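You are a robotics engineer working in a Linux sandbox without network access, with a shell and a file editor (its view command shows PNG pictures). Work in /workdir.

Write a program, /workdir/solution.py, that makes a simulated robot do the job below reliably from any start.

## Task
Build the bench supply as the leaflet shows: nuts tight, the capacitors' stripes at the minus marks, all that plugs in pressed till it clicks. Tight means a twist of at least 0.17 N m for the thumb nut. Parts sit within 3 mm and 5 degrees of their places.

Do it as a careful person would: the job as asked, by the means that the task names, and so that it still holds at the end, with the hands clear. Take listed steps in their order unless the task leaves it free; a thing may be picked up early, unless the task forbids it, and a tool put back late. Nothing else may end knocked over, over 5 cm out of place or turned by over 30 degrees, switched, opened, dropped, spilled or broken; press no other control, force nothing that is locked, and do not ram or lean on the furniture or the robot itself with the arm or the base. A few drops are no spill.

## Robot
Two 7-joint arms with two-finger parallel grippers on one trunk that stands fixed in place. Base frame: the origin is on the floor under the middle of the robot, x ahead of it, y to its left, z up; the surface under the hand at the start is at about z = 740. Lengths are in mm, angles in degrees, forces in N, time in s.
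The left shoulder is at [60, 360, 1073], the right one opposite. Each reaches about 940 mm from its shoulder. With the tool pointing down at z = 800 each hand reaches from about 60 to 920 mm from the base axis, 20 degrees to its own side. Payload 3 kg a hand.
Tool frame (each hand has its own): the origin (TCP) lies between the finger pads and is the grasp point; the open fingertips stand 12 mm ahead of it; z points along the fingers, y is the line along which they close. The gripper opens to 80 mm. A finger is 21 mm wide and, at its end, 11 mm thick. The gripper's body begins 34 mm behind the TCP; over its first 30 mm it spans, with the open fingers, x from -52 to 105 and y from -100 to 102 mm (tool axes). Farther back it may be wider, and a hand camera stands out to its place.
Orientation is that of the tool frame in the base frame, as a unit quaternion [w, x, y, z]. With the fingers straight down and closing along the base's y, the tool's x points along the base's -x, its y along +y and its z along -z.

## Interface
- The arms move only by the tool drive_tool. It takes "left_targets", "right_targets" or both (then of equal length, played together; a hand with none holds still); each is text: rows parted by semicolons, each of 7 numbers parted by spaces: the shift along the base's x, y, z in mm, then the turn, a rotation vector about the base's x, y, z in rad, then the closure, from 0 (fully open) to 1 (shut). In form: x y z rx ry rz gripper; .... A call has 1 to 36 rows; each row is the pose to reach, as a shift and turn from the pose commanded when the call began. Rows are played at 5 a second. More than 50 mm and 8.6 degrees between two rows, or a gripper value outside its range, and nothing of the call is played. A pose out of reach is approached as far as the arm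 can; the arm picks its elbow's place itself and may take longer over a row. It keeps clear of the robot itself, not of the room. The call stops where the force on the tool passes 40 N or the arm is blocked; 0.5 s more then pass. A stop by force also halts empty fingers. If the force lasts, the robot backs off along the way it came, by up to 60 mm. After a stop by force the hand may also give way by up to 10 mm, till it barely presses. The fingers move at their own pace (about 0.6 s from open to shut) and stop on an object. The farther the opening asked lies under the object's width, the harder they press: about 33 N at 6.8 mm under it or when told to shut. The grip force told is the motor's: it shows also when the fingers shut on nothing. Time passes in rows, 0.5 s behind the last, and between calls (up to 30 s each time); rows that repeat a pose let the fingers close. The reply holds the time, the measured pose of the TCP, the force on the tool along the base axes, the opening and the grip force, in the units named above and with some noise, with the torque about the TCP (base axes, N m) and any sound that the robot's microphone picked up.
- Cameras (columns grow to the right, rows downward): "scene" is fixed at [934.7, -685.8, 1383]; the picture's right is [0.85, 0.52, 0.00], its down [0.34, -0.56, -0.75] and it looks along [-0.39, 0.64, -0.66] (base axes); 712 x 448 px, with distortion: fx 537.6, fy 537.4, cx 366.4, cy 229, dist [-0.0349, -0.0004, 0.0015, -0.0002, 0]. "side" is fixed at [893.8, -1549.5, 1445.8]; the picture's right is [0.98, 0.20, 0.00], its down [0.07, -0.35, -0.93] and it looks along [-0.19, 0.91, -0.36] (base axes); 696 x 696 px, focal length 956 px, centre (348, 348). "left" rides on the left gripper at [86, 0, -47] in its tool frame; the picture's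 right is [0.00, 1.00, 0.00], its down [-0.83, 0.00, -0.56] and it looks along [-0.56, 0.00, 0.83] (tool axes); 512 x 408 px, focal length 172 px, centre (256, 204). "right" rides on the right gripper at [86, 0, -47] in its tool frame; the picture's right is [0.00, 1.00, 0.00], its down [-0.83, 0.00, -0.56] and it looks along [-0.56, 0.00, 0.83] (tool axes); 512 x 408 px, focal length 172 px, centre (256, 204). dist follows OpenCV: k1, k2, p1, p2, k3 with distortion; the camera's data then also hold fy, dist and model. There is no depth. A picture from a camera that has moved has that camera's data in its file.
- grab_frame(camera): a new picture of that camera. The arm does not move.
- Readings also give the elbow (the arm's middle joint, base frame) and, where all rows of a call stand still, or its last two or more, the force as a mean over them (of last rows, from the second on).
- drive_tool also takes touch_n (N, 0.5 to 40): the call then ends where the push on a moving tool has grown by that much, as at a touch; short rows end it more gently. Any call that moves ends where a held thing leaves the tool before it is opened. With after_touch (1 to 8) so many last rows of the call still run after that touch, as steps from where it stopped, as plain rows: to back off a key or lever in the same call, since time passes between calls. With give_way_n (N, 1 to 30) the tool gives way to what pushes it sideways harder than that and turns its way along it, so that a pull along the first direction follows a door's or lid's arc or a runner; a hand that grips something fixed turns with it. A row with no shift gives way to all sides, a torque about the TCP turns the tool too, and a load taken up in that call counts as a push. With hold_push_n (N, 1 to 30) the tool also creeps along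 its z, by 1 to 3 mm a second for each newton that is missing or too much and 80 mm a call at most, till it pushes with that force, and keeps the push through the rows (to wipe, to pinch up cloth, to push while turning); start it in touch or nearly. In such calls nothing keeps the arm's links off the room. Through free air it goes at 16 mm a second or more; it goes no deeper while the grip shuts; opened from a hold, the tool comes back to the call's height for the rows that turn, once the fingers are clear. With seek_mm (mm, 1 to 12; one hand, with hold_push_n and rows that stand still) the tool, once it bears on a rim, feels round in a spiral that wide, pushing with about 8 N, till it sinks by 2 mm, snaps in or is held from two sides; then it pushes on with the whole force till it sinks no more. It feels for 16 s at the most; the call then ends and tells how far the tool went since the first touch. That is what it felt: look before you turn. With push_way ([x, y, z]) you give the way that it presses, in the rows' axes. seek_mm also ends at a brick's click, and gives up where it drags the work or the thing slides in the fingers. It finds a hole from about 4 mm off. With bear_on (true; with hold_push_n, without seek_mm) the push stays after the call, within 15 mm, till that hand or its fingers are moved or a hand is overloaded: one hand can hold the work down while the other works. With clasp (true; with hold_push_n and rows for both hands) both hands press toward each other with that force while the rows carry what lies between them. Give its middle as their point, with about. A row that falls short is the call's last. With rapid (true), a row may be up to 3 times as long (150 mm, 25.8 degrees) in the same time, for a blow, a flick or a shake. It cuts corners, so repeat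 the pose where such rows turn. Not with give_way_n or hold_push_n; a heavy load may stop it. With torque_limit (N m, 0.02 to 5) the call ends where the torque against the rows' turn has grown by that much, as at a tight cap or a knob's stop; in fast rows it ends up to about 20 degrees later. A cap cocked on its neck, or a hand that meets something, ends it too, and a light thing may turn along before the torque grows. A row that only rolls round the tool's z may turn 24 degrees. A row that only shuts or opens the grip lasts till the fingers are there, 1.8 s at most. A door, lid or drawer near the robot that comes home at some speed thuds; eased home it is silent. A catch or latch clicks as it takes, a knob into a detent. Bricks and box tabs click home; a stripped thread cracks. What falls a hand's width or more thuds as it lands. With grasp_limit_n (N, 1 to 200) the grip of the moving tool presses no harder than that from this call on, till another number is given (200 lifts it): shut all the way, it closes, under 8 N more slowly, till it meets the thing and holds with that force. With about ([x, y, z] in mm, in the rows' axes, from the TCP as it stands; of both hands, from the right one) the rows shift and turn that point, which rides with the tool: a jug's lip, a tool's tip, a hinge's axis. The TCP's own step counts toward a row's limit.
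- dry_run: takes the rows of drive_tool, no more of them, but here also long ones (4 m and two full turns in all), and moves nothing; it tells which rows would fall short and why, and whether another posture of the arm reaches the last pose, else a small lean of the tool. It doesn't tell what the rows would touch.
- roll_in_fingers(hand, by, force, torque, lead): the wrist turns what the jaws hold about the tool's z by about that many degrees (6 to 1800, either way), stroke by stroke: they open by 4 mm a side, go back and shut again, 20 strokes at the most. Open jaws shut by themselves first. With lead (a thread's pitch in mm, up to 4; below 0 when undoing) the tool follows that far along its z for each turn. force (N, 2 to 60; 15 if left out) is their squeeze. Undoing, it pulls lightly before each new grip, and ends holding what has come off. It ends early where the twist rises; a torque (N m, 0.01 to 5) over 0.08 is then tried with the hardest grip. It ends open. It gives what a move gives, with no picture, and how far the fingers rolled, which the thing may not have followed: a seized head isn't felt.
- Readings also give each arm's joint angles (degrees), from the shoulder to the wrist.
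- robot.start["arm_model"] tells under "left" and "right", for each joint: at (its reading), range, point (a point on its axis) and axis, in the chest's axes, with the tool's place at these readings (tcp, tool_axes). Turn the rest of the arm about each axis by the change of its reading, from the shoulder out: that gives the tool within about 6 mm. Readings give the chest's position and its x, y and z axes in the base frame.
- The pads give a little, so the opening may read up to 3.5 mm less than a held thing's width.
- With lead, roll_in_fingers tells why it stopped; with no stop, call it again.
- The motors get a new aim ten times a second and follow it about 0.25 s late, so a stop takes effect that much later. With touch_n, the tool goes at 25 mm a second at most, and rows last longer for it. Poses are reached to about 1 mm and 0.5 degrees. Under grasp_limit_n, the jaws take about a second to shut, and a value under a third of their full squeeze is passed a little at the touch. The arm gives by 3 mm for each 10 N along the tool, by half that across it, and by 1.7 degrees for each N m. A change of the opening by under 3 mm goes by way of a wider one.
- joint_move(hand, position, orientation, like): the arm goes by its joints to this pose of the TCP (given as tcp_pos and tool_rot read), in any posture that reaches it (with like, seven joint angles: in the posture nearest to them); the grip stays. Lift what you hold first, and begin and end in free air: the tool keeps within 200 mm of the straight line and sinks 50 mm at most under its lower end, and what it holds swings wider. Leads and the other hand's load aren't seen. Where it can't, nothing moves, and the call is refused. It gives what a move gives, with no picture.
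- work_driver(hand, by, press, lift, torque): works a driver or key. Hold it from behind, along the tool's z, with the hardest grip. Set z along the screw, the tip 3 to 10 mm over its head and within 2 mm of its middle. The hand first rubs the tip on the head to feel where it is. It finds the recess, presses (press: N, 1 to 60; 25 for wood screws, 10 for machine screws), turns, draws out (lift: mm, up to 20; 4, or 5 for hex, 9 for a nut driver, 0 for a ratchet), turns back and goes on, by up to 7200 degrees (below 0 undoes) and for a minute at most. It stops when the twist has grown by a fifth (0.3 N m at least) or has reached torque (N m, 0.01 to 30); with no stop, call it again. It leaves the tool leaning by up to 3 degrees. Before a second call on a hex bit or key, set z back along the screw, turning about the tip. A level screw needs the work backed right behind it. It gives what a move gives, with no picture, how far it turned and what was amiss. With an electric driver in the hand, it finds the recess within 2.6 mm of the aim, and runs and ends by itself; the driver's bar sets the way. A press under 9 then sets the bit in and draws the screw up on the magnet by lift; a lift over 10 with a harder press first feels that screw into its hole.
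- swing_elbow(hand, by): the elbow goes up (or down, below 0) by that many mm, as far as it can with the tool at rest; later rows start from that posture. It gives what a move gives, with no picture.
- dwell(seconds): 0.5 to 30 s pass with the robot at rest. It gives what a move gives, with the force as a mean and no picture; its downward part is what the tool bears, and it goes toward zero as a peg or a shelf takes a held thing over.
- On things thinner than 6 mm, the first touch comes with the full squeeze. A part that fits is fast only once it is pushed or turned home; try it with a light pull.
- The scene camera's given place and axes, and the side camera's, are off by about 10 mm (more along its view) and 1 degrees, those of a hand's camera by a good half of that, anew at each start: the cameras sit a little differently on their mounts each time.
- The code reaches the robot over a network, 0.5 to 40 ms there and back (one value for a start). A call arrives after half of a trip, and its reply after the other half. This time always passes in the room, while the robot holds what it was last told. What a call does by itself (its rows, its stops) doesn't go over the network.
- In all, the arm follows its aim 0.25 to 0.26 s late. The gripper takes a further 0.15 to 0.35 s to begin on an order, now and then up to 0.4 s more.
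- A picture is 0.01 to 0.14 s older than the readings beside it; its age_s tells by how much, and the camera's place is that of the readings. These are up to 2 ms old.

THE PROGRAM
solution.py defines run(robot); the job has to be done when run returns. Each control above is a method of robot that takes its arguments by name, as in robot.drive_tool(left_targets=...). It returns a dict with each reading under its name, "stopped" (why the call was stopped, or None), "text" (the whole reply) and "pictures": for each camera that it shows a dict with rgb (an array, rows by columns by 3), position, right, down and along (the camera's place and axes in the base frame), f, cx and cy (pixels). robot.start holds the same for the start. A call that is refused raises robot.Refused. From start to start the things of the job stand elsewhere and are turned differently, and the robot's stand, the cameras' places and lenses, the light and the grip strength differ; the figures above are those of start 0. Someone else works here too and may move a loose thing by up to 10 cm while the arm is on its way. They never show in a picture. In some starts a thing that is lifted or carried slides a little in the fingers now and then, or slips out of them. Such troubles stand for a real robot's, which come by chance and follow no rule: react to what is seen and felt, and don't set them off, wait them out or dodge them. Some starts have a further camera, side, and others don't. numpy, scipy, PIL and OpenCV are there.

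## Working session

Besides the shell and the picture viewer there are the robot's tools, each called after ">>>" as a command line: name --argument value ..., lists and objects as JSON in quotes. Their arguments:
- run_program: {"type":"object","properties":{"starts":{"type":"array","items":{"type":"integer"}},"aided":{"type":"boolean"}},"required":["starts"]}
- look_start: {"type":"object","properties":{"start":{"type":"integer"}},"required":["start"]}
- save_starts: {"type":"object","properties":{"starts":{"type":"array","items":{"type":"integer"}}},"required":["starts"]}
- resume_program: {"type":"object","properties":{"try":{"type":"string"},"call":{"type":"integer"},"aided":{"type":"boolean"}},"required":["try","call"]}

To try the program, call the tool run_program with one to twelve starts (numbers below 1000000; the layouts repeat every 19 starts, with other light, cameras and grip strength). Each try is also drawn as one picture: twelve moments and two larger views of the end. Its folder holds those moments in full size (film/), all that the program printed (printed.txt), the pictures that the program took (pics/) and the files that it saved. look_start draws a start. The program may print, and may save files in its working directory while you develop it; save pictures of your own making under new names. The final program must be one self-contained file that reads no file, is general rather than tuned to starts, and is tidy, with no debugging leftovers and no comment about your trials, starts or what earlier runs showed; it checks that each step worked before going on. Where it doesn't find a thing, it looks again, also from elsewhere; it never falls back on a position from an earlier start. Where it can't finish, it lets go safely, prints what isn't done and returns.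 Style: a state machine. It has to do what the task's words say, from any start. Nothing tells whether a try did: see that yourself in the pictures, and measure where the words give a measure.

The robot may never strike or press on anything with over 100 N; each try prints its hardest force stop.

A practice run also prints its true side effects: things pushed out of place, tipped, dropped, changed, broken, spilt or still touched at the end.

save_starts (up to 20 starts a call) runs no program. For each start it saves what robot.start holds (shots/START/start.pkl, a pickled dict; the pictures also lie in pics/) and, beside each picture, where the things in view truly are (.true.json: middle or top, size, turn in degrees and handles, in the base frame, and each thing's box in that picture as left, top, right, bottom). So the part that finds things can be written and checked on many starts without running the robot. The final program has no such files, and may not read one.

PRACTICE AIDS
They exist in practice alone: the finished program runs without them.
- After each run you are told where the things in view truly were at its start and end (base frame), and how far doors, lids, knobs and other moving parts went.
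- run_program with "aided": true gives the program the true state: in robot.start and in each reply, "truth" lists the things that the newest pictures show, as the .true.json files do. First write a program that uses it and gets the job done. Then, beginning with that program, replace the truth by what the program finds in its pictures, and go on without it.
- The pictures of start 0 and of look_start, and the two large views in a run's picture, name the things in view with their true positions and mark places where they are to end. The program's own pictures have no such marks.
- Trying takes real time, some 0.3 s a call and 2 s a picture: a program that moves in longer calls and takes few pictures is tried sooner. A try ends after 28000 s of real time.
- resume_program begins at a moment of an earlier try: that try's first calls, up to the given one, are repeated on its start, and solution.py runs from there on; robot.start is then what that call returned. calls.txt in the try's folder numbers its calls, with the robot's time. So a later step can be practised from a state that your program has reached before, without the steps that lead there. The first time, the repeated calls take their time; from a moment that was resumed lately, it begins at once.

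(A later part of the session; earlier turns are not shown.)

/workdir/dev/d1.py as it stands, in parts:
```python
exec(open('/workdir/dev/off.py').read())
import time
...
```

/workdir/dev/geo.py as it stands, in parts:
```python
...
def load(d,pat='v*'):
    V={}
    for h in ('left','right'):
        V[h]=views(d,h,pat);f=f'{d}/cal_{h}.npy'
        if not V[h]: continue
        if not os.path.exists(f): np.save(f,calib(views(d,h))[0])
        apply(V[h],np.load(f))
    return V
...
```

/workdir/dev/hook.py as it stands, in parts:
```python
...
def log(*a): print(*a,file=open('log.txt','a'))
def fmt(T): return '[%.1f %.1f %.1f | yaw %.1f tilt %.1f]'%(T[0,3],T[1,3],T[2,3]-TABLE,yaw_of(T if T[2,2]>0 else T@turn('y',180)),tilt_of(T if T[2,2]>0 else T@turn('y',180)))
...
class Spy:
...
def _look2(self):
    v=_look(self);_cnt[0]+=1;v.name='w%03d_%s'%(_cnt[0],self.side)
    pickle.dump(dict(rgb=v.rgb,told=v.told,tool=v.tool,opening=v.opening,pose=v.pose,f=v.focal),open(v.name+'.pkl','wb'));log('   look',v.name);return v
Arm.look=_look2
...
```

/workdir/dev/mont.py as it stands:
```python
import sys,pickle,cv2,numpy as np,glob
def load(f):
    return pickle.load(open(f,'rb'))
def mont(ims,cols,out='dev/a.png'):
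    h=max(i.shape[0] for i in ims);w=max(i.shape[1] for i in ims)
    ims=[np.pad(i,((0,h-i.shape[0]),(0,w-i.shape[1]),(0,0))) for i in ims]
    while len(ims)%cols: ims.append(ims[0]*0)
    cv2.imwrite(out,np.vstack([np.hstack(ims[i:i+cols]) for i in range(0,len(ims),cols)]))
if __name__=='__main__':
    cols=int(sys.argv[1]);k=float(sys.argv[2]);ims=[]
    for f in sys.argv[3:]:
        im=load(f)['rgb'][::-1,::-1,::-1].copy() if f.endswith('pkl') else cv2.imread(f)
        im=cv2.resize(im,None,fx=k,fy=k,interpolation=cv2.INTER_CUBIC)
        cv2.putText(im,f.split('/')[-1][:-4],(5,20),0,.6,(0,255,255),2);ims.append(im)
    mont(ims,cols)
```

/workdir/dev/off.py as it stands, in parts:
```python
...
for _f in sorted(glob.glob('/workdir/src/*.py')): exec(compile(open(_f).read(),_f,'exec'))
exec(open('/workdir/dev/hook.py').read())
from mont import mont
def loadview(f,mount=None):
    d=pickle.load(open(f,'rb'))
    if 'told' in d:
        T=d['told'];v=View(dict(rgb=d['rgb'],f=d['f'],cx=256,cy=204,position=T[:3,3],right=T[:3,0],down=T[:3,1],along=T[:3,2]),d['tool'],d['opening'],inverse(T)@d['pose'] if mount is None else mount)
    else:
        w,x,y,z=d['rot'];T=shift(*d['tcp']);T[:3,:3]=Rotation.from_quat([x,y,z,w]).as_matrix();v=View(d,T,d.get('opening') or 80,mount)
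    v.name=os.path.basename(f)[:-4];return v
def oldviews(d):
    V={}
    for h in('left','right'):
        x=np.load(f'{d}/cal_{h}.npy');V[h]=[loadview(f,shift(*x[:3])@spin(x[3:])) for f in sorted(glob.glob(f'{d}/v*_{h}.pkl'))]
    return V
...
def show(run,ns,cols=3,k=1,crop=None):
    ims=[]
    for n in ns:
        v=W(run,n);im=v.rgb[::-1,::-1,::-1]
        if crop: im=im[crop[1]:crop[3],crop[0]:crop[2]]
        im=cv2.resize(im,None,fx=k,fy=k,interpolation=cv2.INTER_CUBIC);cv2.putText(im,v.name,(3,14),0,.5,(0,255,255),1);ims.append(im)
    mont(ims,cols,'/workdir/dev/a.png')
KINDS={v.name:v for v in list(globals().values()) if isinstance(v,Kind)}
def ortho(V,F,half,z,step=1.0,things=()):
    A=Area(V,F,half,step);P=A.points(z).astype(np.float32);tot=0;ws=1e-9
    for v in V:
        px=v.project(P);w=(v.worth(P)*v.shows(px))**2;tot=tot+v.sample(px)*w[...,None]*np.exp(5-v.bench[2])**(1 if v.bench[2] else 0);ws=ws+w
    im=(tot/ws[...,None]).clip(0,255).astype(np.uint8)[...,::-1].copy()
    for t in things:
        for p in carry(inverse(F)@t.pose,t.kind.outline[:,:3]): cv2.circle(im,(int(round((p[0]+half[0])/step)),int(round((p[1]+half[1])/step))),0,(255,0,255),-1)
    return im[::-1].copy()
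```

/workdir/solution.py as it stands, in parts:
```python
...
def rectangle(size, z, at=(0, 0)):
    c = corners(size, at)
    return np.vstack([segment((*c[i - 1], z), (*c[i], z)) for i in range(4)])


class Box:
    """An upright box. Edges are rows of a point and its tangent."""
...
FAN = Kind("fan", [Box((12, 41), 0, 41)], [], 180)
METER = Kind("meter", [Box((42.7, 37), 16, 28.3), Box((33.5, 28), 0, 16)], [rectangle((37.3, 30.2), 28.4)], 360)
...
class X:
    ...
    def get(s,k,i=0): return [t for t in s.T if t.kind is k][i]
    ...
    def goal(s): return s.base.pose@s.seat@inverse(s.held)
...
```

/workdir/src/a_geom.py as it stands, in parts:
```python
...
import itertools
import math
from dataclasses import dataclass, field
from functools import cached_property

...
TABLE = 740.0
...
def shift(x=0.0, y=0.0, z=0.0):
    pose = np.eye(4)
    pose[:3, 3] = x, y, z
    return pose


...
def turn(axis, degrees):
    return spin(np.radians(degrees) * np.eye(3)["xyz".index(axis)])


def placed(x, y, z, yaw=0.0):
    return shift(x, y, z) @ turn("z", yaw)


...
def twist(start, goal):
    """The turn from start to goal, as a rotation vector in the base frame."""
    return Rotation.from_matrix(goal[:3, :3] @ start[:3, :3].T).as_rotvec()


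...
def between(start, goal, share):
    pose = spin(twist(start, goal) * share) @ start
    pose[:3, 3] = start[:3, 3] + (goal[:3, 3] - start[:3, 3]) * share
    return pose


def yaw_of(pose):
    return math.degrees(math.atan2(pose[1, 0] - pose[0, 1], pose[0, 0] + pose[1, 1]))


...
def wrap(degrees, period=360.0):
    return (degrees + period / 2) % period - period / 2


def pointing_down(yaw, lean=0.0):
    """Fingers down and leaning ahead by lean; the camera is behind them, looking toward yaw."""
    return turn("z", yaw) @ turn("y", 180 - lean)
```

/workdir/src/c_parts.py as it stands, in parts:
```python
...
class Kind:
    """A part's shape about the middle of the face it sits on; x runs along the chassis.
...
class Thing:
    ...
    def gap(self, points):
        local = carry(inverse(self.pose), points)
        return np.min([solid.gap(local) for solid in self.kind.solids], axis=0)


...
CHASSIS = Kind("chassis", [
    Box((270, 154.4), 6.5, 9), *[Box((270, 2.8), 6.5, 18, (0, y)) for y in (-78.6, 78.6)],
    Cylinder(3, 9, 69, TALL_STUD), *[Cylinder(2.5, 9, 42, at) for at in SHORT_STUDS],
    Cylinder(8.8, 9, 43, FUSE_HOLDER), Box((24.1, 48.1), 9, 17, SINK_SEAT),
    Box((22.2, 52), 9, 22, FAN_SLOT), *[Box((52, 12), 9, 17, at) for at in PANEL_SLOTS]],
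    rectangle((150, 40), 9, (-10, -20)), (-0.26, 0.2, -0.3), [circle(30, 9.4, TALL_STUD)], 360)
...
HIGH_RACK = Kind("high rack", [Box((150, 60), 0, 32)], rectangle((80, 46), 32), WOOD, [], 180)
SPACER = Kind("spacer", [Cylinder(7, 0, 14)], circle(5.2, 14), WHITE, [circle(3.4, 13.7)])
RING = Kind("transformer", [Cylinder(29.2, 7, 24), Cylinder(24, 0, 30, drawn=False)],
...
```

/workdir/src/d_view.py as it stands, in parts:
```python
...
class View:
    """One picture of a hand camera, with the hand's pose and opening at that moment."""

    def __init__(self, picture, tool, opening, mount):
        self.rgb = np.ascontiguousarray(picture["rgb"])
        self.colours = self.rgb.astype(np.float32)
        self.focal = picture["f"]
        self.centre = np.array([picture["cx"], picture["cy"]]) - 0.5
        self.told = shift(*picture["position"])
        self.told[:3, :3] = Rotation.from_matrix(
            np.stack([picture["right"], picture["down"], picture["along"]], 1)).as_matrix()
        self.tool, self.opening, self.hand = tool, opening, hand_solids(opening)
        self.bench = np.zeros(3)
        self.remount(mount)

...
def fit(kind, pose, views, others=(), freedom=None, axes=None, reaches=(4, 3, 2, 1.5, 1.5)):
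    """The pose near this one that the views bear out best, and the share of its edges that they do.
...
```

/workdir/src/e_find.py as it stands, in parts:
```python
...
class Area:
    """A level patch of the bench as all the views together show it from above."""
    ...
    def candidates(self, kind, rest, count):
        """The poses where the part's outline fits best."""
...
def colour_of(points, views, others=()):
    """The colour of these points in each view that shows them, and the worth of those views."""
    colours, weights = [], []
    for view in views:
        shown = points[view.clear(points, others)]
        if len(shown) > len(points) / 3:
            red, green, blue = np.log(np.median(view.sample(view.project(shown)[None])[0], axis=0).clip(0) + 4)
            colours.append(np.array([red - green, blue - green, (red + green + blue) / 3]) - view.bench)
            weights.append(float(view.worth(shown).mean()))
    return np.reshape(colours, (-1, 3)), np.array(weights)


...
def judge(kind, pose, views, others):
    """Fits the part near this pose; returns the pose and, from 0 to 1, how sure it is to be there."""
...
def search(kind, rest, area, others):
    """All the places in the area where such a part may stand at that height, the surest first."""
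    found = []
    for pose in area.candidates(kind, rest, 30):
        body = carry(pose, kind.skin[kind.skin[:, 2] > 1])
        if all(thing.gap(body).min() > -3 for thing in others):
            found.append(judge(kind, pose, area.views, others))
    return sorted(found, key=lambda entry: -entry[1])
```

```bash
cd /workdir; python3 - <<'E'
p='/workdir/src/c_parts.py'
s=open(p).read()
s=s.replace('''SPACER = Kind(''','''TEST_RIG = Kind("test rig", [Box((99, 92), 12, 46), Box((136, 113), 0, 12, drawn=False)],
                rectangle((88, 80), 46), (0.0, 0.12, -0.8), [], 180)
SPACER = Kind(''')
open(p,'w').write(s)
p='/workdir/src/a_geom.py'
s=open(p).read()
s=s.replace('''    return turn("z", yaw) @ turn("y", 180 - lean)
''','''    return turn("z", yaw) @ turn("y", 180 - lean)


def heading_of(tool):
    """The yaw and lean that pointing_down would take for this pose of a tool."""
    yaw = math.degrees(math.atan2(-tool[0, 1], tool[1, 1]))
    ahead = (turn("z", -yaw) @ tool)[:3, 2]
    return yaw, math.degrees(math.atan2(ahead[0], -ahead[2]))
''')
s=s.replace('''import math
''','''import math
import re
''')
open(p,'w').write(s)
p='/workdir/src/e_find.py'
s=open(p).read()
s=s.replace("thing.gap(body).min() > -3 for","thing.gap(body).min() > -4.5 for")
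s=s.replace('''            found.append(judge(kind, pose, area.views, others))
''','''            turns = (0, 180) if kind.period == 360 else (0,)
            found += [judge(kind, pose @ turn("z", yaw), area.views, others) for yaw in turns]
''').replace("area.candidates(kind, rest, 30)","area.candidates(kind, rest, 30 if kind.radius < 50 else 8)")
open(p,'w').write(s)
E
cat > src/f_arm.py <<'E'
# ---------------------------------------------------------------- an arm

CAMERA = np.array([86.0, 0.0, -47.0])
MOST_ROWS = 36


class Trouble(Exception):
    """Something did not go as it should."""


def eased(steps):
    """The shares of a way of so many full steps at which the rows lie, slow at both ends."""
    count = math.ceil(steps) + 2 if steps > 2 else math.ceil(1.5 * steps + 0.01)
    speeds = np.minimum(np.minimum(np.arange(count), np.arange(count)[::-1]) + 1, 3)
    return np.cumsum(speeds) / speeds.sum()


class Arm:
    """One arm with its hand and camera. Every move is worked out from the measured pose."""

    def __init__(self, robot, side, sounds):
        self.robot, self.side, self.sounds = robot, side, sounds
        self.outward = 1 if side == "left" else -1
        self.shoulder = np.array([60.0, 360.0 * self.outward, 1073.0])
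        self.home = shift(350, 400 * self.outward, 1050) @ pointing_down(0)
        self.mount, self.bench_colour = np.eye(4), np.zeros(3)
        self.read(robot.start)
        self.closure = 0.0

    def read(self, reply):
        w, x, y, z = reply[self.side + "_tool_rot"]
        self.pose = shift(*reply[self.side + "_tcp_pos"])
        self.pose[:3, :3] = Rotation.from_quat([x, y, z, w]).as_matrix()
        self.opening = reply[self.side + "_opening"]
        self.force = np.array(reply[self.side + "_wrist_force"])
        self.moment = np.array(reply[self.side + "_moment"])
        self.wrist_angle = reply[self.side + "_joint angles"][6]
        self.text, self.stopped = reply.get("text", ""), reply.get("stopped")
        self.sounds += re.findall(r"\b(snap|pop|crack)\b", " ".join(re.findall("heard:.*", self.text)))

    def spare_reach(self, pose):
        """How much farther the arm could stretch at this pose of the tool."""
        way = pose[:3, 3] - 207 * pose[:3, 2] - self.shoulder
        along = way @ pose[:3, 2]
        return 719 - math.hypot(np.linalg.norm(way - along * pose[:3, 2]) - 88, along)

    def easy_yaw(self, pose):
        """The yaw at which the last joint is in the middle of its range, with the tool here."""
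        way = pose[:3, 3] - 207 * pose[:3, 2] - self.shoulder
        return math.degrees(math.atan2(way[1], way[0])) - 45 * self.outward

    def spare_turn(self, pose):
        return 164 - abs(wrap(heading_of(pose)[0] - self.easy_yaw(pose)))

    def line(self, start, goal, stride, pace=8.0):
        """Rows from start to goal. The hand turns the way round that its last joint allows."""
        ends = []
        for pose in (start, goal):
            (yaw, lean), easy = heading_of(pose), self.easy_yaw(pose)
            ends.append(np.array([*pose[:3, 3], easy + wrap(yaw - easy), lean]))
        way = ends[1] - ends[0]
        shares = eased(max(np.linalg.norm(way[:3]) / stride, np.linalg.norm(way[3:]) / pace))
        if abs(way[3]) < 90:
            return [between(start, goal, share) for share in shares]
        return [shift(*v[:3]) @ pointing_down(*v[3:]) for v in ends[0] + shares[:, None] * way]

    def rows(self, poses, closures=None):
        closures = closures or [self.closure] * len(poses)
        rows = [[*(pose[:3, 3] - self.pose[:3, 3]), *twist(self.pose, pose), closure]
                for pose, closure in zip(poses, closures)]
        return {self.side + "_targets": "; ".join(" ".join(f"{value:.4f}" for value in row) for row in rows)}

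    def drive(self, poses, closures=None, **options):
        """Plays the poses as rows; tells whether they ran to their end."""
        for first in range(0, len(poses), MOST_ROWS):
            self.read(self.robot.drive_tool(**self.rows(poses[first:first + MOST_ROWS], closures), **options))
            if self.stopped or "out of reach" in self.text:
                return False
        return True

    def path(self, goals, stride):
        return [row for ends in zip([self.pose, *goals], goals) for row in self.line(*ends, stride)]

    def glide(self, *goals, stride=40.0, **options):
        """Goes through the goals in straight lines; tells whether it got to the last."""
        return self.drive(self.path(goals, stride), **options)

    def set_opening(self, opening, **options):
        self.closure = float(np.clip(1 - opening / 80, 0, 1))
        self.drive([self.pose] * 2, **options)

    def view(self, reply):
        return View(reply["pictures"][self.side], self.pose, self.opening, self.mount, self.bench_colour)

    def look(self):
        return self.view(self.robot.grab_frame(camera=self.side))

    def look_from(self, frame, x, y, z, yaw, lean):
        """Takes a picture with the camera at this place in the frame, facing yaw from the frame's y."""
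        tool = frame @ shift(x, y, z) @ pointing_down(90 + yaw, lean) @ shift(*-CAMERA)
        self.glide(tool)
        return self.look()


E
python3 - <<'E'
p='/workdir/src/d_view.py'
s=open(p).read()
s=s.replace("def __init__(self, picture, tool, opening, mount):","def __init__(self, picture, tool, opening, mount, bench_colour):").replace("        self.bench = np.zeros(3)\n","        self.bench_colour = bench_colour\n")
open(p,'w').write(s)
p='/workdir/src/e_find.py'
s=open(p).read()
s=s.replace("view.bench)","view.bench_colour)")
s+='''def find_leaflet(points, front):
    """The steep plane that most of the points lie on: its normal toward front and a point on it."""
    points = points[(points[:, 2] > TABLE + 20) & (points[:, 2] < TABLE + 300)]
    best, chance = points[:0], np.random.default_rng(0)
    for _ in range(400 if len(points) > 30 else 0):
        a, b, c = points[chance.choice(len(points), 3, replace=False)]
        normal = np.cross(b - a, c - a)
        normal /= np.linalg.norm(normal) + 1e-9
        near = points[np.abs((points - a) @ normal) < 2]
        if 0.1 < abs(normal[2]) < 0.8 and len(near) > len(best):
            best = near
    if len(best) < 30:
        return None
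    middle = best.mean(0)
    normal = np.linalg.svd(best - middle, full_matrices=False)[2][2]
    return normal * np.sign((front - middle) @ normal), middle


'''
open(p,'w').write(s)
p='/workdir/dev/off.py'
s=open(p).read()
s=s.replace("if mount is None else mount)","if mount is None else mount,d.get('bench',np.zeros(3)))").replace("or 80,mount)","or 80,mount,np.zeros(3))").replace("v.bench[2]","v.bench_colour[2]")
open(p,'w').write(s)
p='/workdir/dev/hook.py'
s=open(p).read()
s=s.replace("f=v.focal)","f=v.focal,bench=v.bench_colour)")
s=s[:s.index("PARK={")]
open(p,'w').write(s)
E
cat > dev/x6.py <<'E'
VIEWPOINTS = {
    "left": ((-215, -80, 250, 0, 0), (-245, -72, 160, 0, 0), (-145, -72, 190, 0, 25), (-5, -60, 190, 0, 0),
             (-60, 90, 220, 0, -20), (-195, 50, 170, 0, 0), (-275, 30, 190, -60, 0), (-145, 10, 190, -90, 0),
             (-145, 110, 190, -130, 0)),
    "right": ((190, 60, 190, -90, 0), (200, 90, 200, -50, 10), (230, -80, 250, 0, 0), (250, -130, 170, 0, 0),
              (170, -70, 210, 0, 25), (50, 20, 220, 0, -15), (100, -40, 190, 60, 0), (200, 130, 200, 140, -15),
              (310, 100, 210, 140, -25))}
def run(robot):
    robot=Spy(robot);snd=[];arms=[Arm(robot,h,snd) for h in('left','right')];t0=time.process_time()
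    for a in arms:
        v=a.view(robot.start)
        r=[fit(CHASSIS,c,[v],freedom=(20,20,20,3,3,20)) for c in Area([v],shift(550,0,TABLE),(400,600),4.0).candidates(CHASSIS,0,3)]
        p,q=max(r,key=lambda e:e[1]);log('glimpse',fmt(p),q,time.process_time()-t0)
        if q>.65: break
    C=Thing(CHASSIS,placed(*p[:2,3],TABLE,yaw_of(p)));S={}
    arms[1].glide(arms[1].home)
    for a in arms:
        V=[a.look_from(C.pose,*c) for c in VIEWPOINTS[a.side]];a.glide(a.home)
        S[a.side]=[v.name for v in V]
    S['C']=C.pose;pickle.dump(S,open('state.pkl','wb'));log('SURVEY DONE',robot.n)
E
python3 dev/mk.py hook x6; python3 -c "
import ast;ast.parse(open('/workdir/solution.py').read())"
```

```text
(no output)
```

>>> run_program --starts '[0,2,5,8]'

```text
start 0: the program ran to its end; ended at 55 s after 39 calls; force stops 0; side effects: none; picture: runs/014_start0/film.png
truly, at the start (base frame, mm): supply chassis middle [610.0, -46.0, 774.0], turned -40.0 degrees; ring transformer middle [381.0, 87.0, 755.0], turned -45.0 degrees; clamp disc middle [424.0, 28.0, 746.0], turned -45.0 degrees; board spacer middle [454.0, 171.0, 747.0], turned -76.0 degrees; board spacer middle [534.0, 127.0, 747.0], turned -34.0 degrees; regulator board middle [576.0, 187.0, 757.0], turned -45.0 degrees; cooling fan middle [872.0, -286.0, 760.0], turned -34.0 degrees; thumb nut middle [405.0, 182.0, 748.0], turned -55.0 degrees; thumb nut middle [431.0, 132.0, 748.0], turned -25.0 degrees; thumb nut middle [492.0, 86.0, 748.0], turned -31.0 degrees; smoothing capacitor middle [732.0, -286.0, 765.0], turned -45.0 degrees; smoothing capacitor middle [770.0, -325.0, 765.0], turned -45.0 degrees; square rectifier middle [694.0, -248.0, 755.0], turned -45.0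 degrees; cube relay middle [750.0, -192.0, 780.0], turned -45.0 degrees; fuse carrier middle [786.0, -228.0, 765.0], turned -45.0 degrees; heat sink middle [824.0, -265.0, 791.0], turned -45.0 degrees
truly, at the end (base frame, mm): supply chassis middle [610.0, -46.0, 774.0], turned -40.0 degrees; ring transformer middle [381.0, 87.0, 755.0], turned -45.0 degrees; clamp disc middle [424.0, 28.0, 746.0], turned -45.0 degrees; board spacer middle [454.0, 171.0, 747.0], turned -76.0 degrees; board spacer middle [534.0, 127.0, 747.0], turned -34.0 degrees; regulator board middle [576.0, 187.0, 757.0], turned -45.0 degrees; cooling fan middle [872.0, -286.0, 760.0], turned -34.0 degrees; thumb nut middle [405.0, 182.0, 748.0], turned -55.0 degrees; thumb nut middle [431.0, 132.0, 748.0], turned -25.0 degrees; thumb nut middle [492.0, 86.0, 748.0], turned -31.0 degrees; smoothing capacitor middle [732.0, -286.0, 765.0], turned -45.0 degrees; smoothing capacitor middle [770.0, -325.0, 765.0], turned -45.0 degrees; square rectifier middle [694.0, -248.0, 755.0], turned -45.0 degrees; cube relay middle [750.0, -192.0, 780.0], turned -45.0 degrees; fuse carrier middle [786.0, -228.0, 765.0], turned -45.0 degrees; heat sink middle [824.0, -265.0, 791.0], turned -45.0 degrees

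start 2: the program ran to its end; ended at 56 s after 39 calls; force stops 0; side effects: none; picture: runs/014_start2/film.png
truly, at the start (base frame, mm): supply chassis middle [589.0, -92.0, 774.0], turned -43.0 degrees; ring transformer middle [366.0, 71.0, 755.0], turned -51.0 degrees; clamp disc middle [421.0, 15.0, 746.0], turned -34.0 degrees; board spacer middle [452.0, 90.0, 747.0], turned -33.0 degrees; board spacer middle [424.0, 117.0, 747.0], turned -49.0 degrees; regulator board middle [576.0, 187.0, 757.0], turned -45.0 degrees; cooling fan middle [885.0, -283.0, 760.0], turned -53.0 degrees; thumb nut middle [410.0, 156.0, 748.0], turned -58.0 degrees; thumb nut middle [461.0, 138.0, 748.0], turned -58.0 degrees; thumb nut middle [563.0, 102.0, 748.0], turned -51.0 degrees; smoothing capacitor middle [732.0, -286.0, 765.0], turned -45.0 degrees; smoothing capacitor middle [770.0, -325.0, 765.0], turned -45.0 degrees; square rectifier middle [694.0, -248.0, 755.0], turned -45.0 degrees; cube relay middle [750.0, -192.0, 780.0], turned -45.0 degrees; fuse carrier middle [786.0, -228.0, 765.0], turned -45.0 degrees; heat sink middle [824.0, -265.0, 791.0], turned -45.0 degrees
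truly, at the end (base frame, mm): supply chassis middle [589.0, -92.0, 774.0], turned -43.0 degrees; ring transformer middle [366.0, 71.0, 755.0], turned -51.0 degrees; clamp disc middle [421.0, 15.0, 746.0], turned -34.0 degrees; board spacer middle [452.0, 90.0, 747.0], turned -33.0 degrees; board spacer middle [424.0, 117.0, 747.0], turned -49.0 degrees; regulator board middle [576.0, 187.0, 757.0], turned -45.0 degrees; cooling fan middle [885.0, -283.0, 760.0], turned -53.0 degrees; thumb nut middle [410.0, 156.0, 748.0], turned -58.0 degrees; thumb nut middle [461.0, 138.0, 748.0], turned -58.0 degrees; thumb nut middle [563.0, 102.0, 748.0], turned -51.0 degrees; smoothing capacitor middle [732.0, -286.0, 765.0], turned -45.0 degrees; smoothing capacitor middle [770.0, -325.0, 765.0], turned -45.0 degrees; square rectifier middle [694.0, -248.0, 755.0], turned -45.0 degrees; cube relay middle [750.0, -192.0, 780.0], turned -45.0 degrees; fuse carrier middle [786.0, -228.0, 765.0], turned -45.0 degrees; heat sink middle [824.0, -265.0, 791.0], turned -45.0 degrees

start 5: the program ran to its end; ended at 55 s after 39 calls; force stops 0; side effects: none; picture: runs/014_start5/film.png
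truly, at the start (base frame, mm): supply chassis middle [612.0, -66.0, 774.0], turned -56.0 degrees; ring transformer middle [357.0, 89.0, 755.0], turned -49.0 degrees; clamp disc middle [414.0, 22.0, 746.0], turned -41.0 degrees; board spacer middle [484.0, 204.0, 747.0], turned -6.0 degrees; board spacer middle [497.0, 131.0, 747.0], turned -34.0 degrees; regulator board middle [576.0, 187.0, 757.0], turned -45.0 degrees; cooling fan middle [897.0, -212.0, 760.0], turned -23.0 degrees; thumb nut middle [417.0, 149.0, 748.0], turned -45.0 degrees; thumb nut middle [528.0, 107.0, 748.0], turned -59.0 degrees; thumb nut middle [458.0, 92.0, 748.0], turned -32.0 degrees; smoothing capacitor middle [732.0, -286.0, 765.0], turned -45.0 degrees; smoothing capacitor middle [770.0, -325.0, 765.0], turned -45.0 degrees; square rectifier middle [694.0, -248.0, 755.0], turned -45.0 degrees; cube relay middle [750.0, -192.0, 780.0], turned -45.0 degrees; fuse carrier middle [786.0, -228.0, 765.0], turned -45.0 degrees; heat sink middle [824.0, -265.0, 791.0], turned -45.0 degrees
truly, at the end (base frame, mm): supply chassis middle [612.0, -66.0, 774.0], turned -56.0 degrees; ring transformer middle [357.0, 89.0, 755.0], turned -49.0 degrees; clamp disc middle [414.0, 22.0, 746.0], turned -41.0 degrees; board spacer middle [484.0, 204.0, 747.0], turned -6.0 degrees; board spacer middle [497.0, 131.0, 747.0], turned -34.0 degrees; regulator board middle [576.0, 187.0, 757.0], turned -45.0 degrees; cooling fan middle [897.0, -212.0, 760.0], turned -23.0 degrees; thumb nut middle [417.0, 149.0, 748.0], turned -45.0 degrees; thumb nut middle [528.0, 107.0, 748.0], turned -59.0 degrees; thumb nut middle [458.0, 92.0, 748.0], turned -32.0 degrees; smoothing capacitor middle [732.0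, -286.0, 765.0], turned -45.0 degrees; smoothing capacitor middle [770.0, -325.0, 765.0], turned -45.0 degrees; square rectifier middle [694.0, -248.0, 755.0], turned -45.0 degrees; cube relay middle [750.0, -192.0, 780.0], turned -45.0 degrees; fuse carrier middle [786.0, -228.0, 765.0], turned -45.0 degrees; heat sink middle [824.0, -265.0, 791.0], turned -45.0 degrees

start 8: the program ran to its end; ended at 56 s after 39 calls; force stops 0; side effects: none; picture: runs/014_start8/film.png
truly, at the start (base frame, mm): supply chassis middle [591.0, -61.0, 774.0], turned -50.0 degrees; ring transformer middle [368.0, 101.0, 755.0], turned -47.0 degrees; clamp disc middle [410.0, 26.0, 746.0], turned -49.0 degrees; board spacer middle [531.0, 125.0, 747.0], turned -72.0 degrees; board spacer middle [465.0, 178.0, 747.0], turned -22.0 degrees; regulator board middle [576.0, 187.0, 757.0], turned -45.0 degrees; cooling fan middle [931.0, -197.0, 760.0], turned -27.0 degrees; thumb nut middle [390.0, 169.0, 748.0], turned -36.0 degrees; thumb nut middle [426.0, 141.0, 748.0], turned -47.0 degrees; thumb nut middle [462.0, 97.0, 748.0], turned -53.0 degrees; smoothing capacitor middle [732.0, -286.0, 765.0], turned -45.0 degrees; smoothing capacitor middle [770.0, -325.0, 765.0], turned -45.0 degrees; square rectifier middle [694.0, -248.0, 755.0], turned -45.0 degrees; cube relay middle [750.0, -192.0, 780.0], turned -45.0 degrees; fuse carrier middle [786.0, -228.0, 765.0], turned -45.0 degrees; heat sink middle [824.0, -265.0, 791.0], turned -45.0 degrees
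truly, at the end (base frame, mm): supply chassis middle [591.0, -61.0, 774.0], turned -50.0 degrees; ring transformer middle [368.0, 101.0, 755.0], turned -47.0 degrees; clamp disc middle [410.0, 26.0, 746.0], turned -49.0 degrees; board spacer middle [531.0, 125.0, 747.0], turned -72.0 degrees; board spacer middle [465.0, 178.0, 747.0], turned -22.0 degrees; regulator board middle [576.0, 187.0, 757.0], turned -45.0 degrees; cooling fan middle [931.0, -197.0, 760.0], turned -27.0 degrees; thumb nut middle [390.0, 169.0, 748.0], turned -36.0 degrees; thumb nut middle [426.0, 141.0, 748.0], turned -47.0 degrees; thumb nut middle [462.0, 97.0, 748.0], turned -53.0 degrees; smoothing capacitor middle [732.0, -286.0, 765.0], turned -45.0 degrees; smoothing capacitor middle [770.0, -325.0, 765.0], turned -45.0 degrees; square rectifier middle [694.0, -248.0, 755.0], turned -45.0 degrees; cube relay middle [750.0, -192.0, 780.0], turned -45.0 degrees; fuse carrier middle [786.0, -228.0, 765.0], turned -45.0 degrees; heat sink middle [824.0, -265.0, 791.0], turned -45.0 degrees
```

```bash
cd /workdir; grep -v "^   " runs/014_start*/log.txt; grep -h "reach" runs/014_start*/log.txt | cut -c1-300| head -5; cat > /tmp/a.py <<'E'
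exec(open('/workdir/dev/off.py').read())
show('014_start5',range(1,19),cols=5,k=0.75)
E
python3 /tmp/a.py
```

```text
runs/014_start0/log.txt:glimpse [609.4 -50.9 3.3 | yaw -39.4 tilt 1.1] 0.8599439775910365 5.248978627
runs/014_start0/log.txt:SURVEY DONE 39
runs/014_start2/log.txt:glimpse [592.3 -88.3 -15.9 | yaw -42.5 tilt 1.0] 0.8542234332425068 4.857462032
runs/014_start2/log.txt:SURVEY DONE 39
runs/014_start5/log.txt:glimpse [612.5 -60.4 -5.5 | yaw -56.2 tilt 0.6] 0.8635204081632653 4.852144216
runs/014_start5/log.txt:SURVEY DONE 39
runs/014_start8/log.txt:glimpse [592.4 -67.5 -3.8 | yaw -50.5 tilt 0.3] 0.8727770177838577 5.342420701
runs/014_start8/log.txt:SURVEY DONE 39
```

View /workdir/dev/a.png

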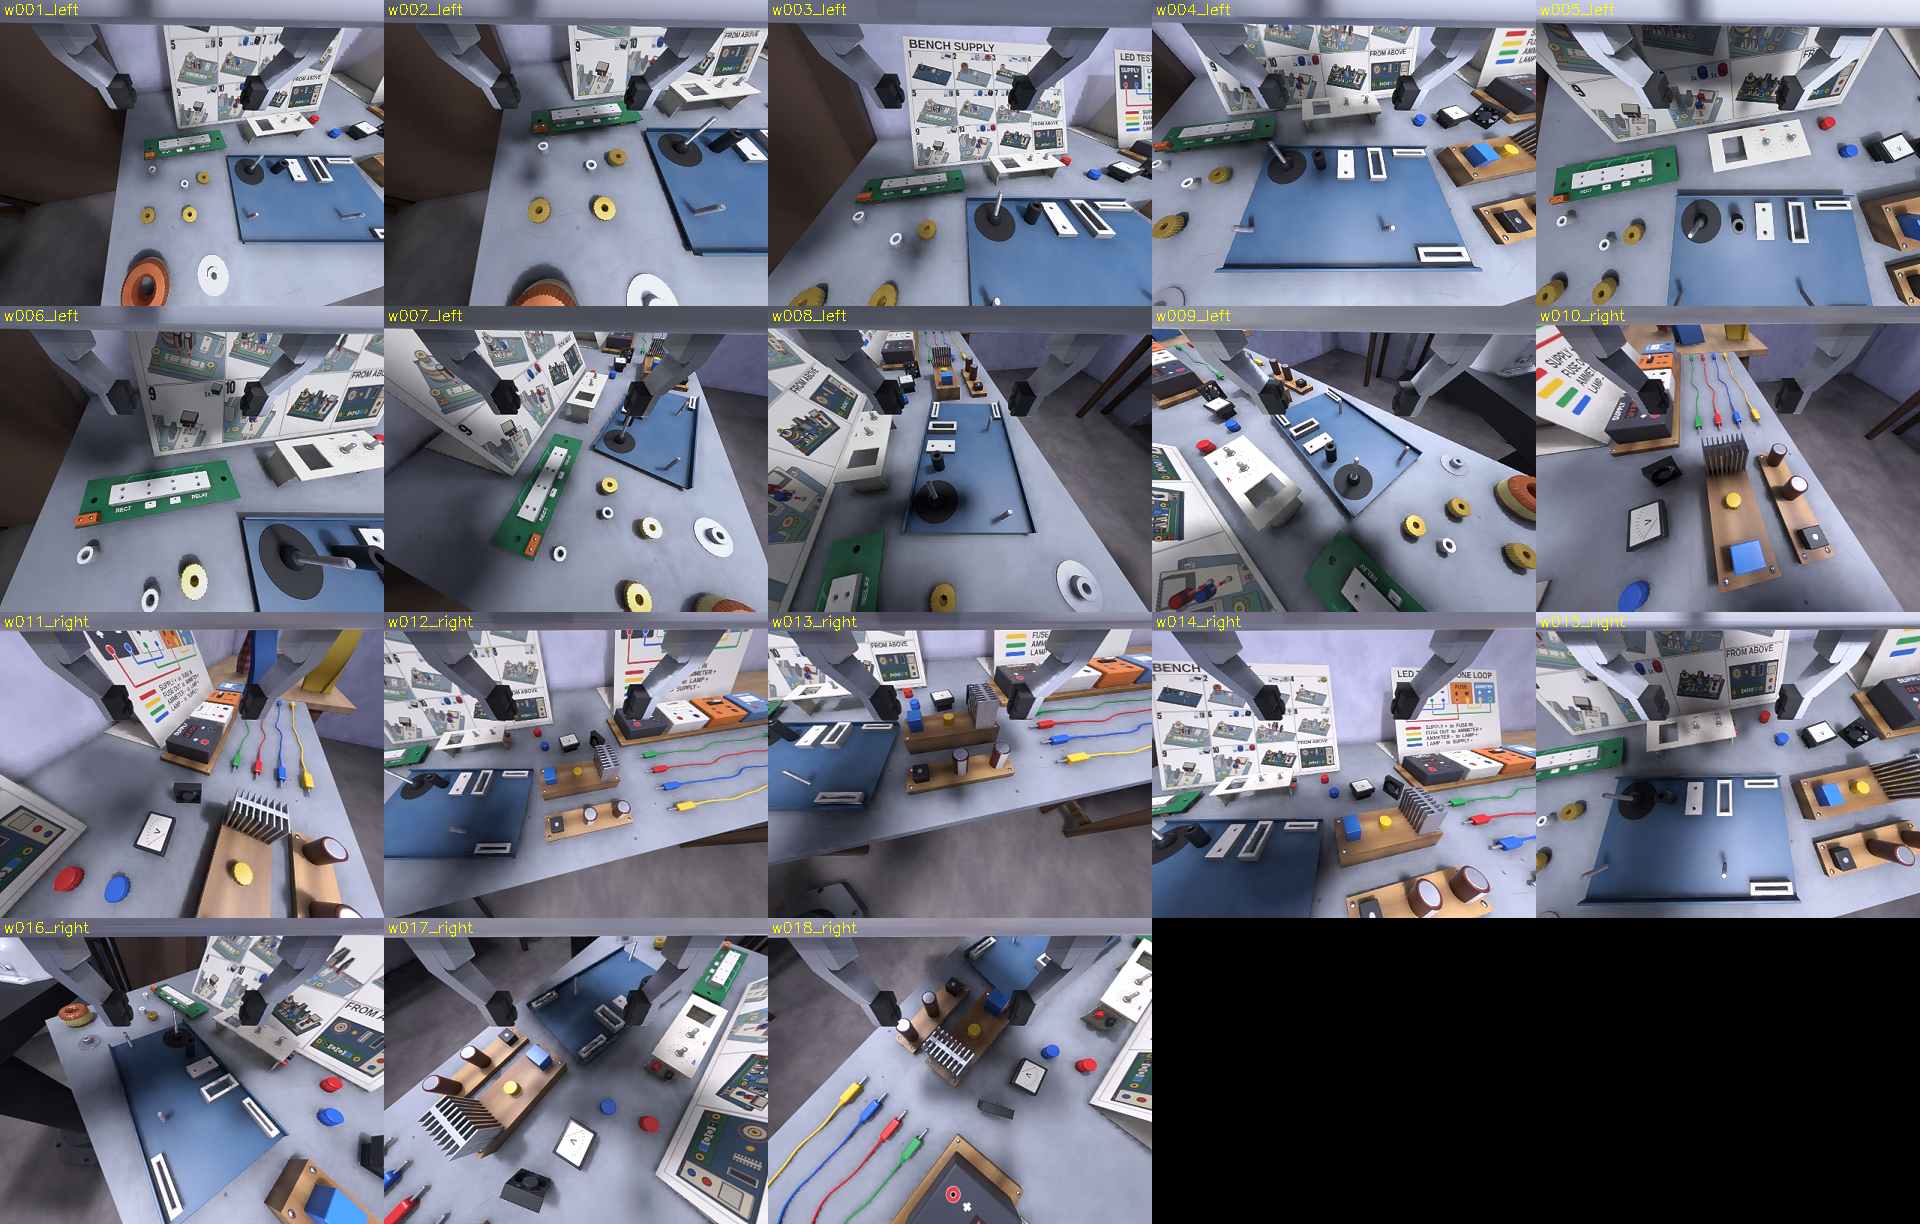

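```bash
cd /workdir; cat > /tmp/a.py <<'E'
exec(open('/workdir/dev/off.py').read())
ims=[]
for run in('005_start13','005_start8','005_start3','005_start10','005_start4','005_start17'):
    VV=oldviews('runs/'+run);V=VV['right'][:10]
    T=[Thing(KINDS[n],p) for n,p in pickle.load(open('/tmp/th_%s.pkl'%run,'rb'))]
    M=[t for t in T if t.kind is METER][0];print(fmt(M.pose),[fmt(t.pose) for t in T if t.kind is FAN])
    P=placed(*M.pose[:3,3],-45+wrap(yaw_of(M.pose)+45,180))
    im=ortho(V,P,(25,25),28.3,.125)
    for k in range(0,400,40): im[:6,k]=255;im[k,:6]=255
    ims.append(im)
mont(ims,3)
E
python3 /tmp/a.py
```

```text
[842.7 -139.3 0.0 | yaw -30.2 tilt 0.0] ['[921.1 -146.2 0.0 | yaw 121.2 tilt 0.0]']
[803.6 -87.5 0.0 | yaw -47.1 tilt 0.0] ['[931.4 -197.0 0.0 | yaw -27.7 tilt 0.0]']
[847.2 -153.0 0.0 | yaw -31.3 tilt 0.0] ['[806.7 -99.4 0.0 | yaw -44.3 tilt 0.0]']
[868.0 -150.7 0.0 | yaw 137.2 tilt 0.0] ['[825.2 -111.9 0.0 | yaw -37.7 tilt 0.0]']
[854.4 -160.0 0.0 | yaw -37.3 tilt 0.0] ['[816.0 -121.3 0.0 | yaw -41.3 tilt 0.0]']
[774.5 -78.8 0.0 | yaw -43.0 tilt 0.0] ['[939.8 -212.0 0.0 | yaw -48.4 tilt 0.0]']
```

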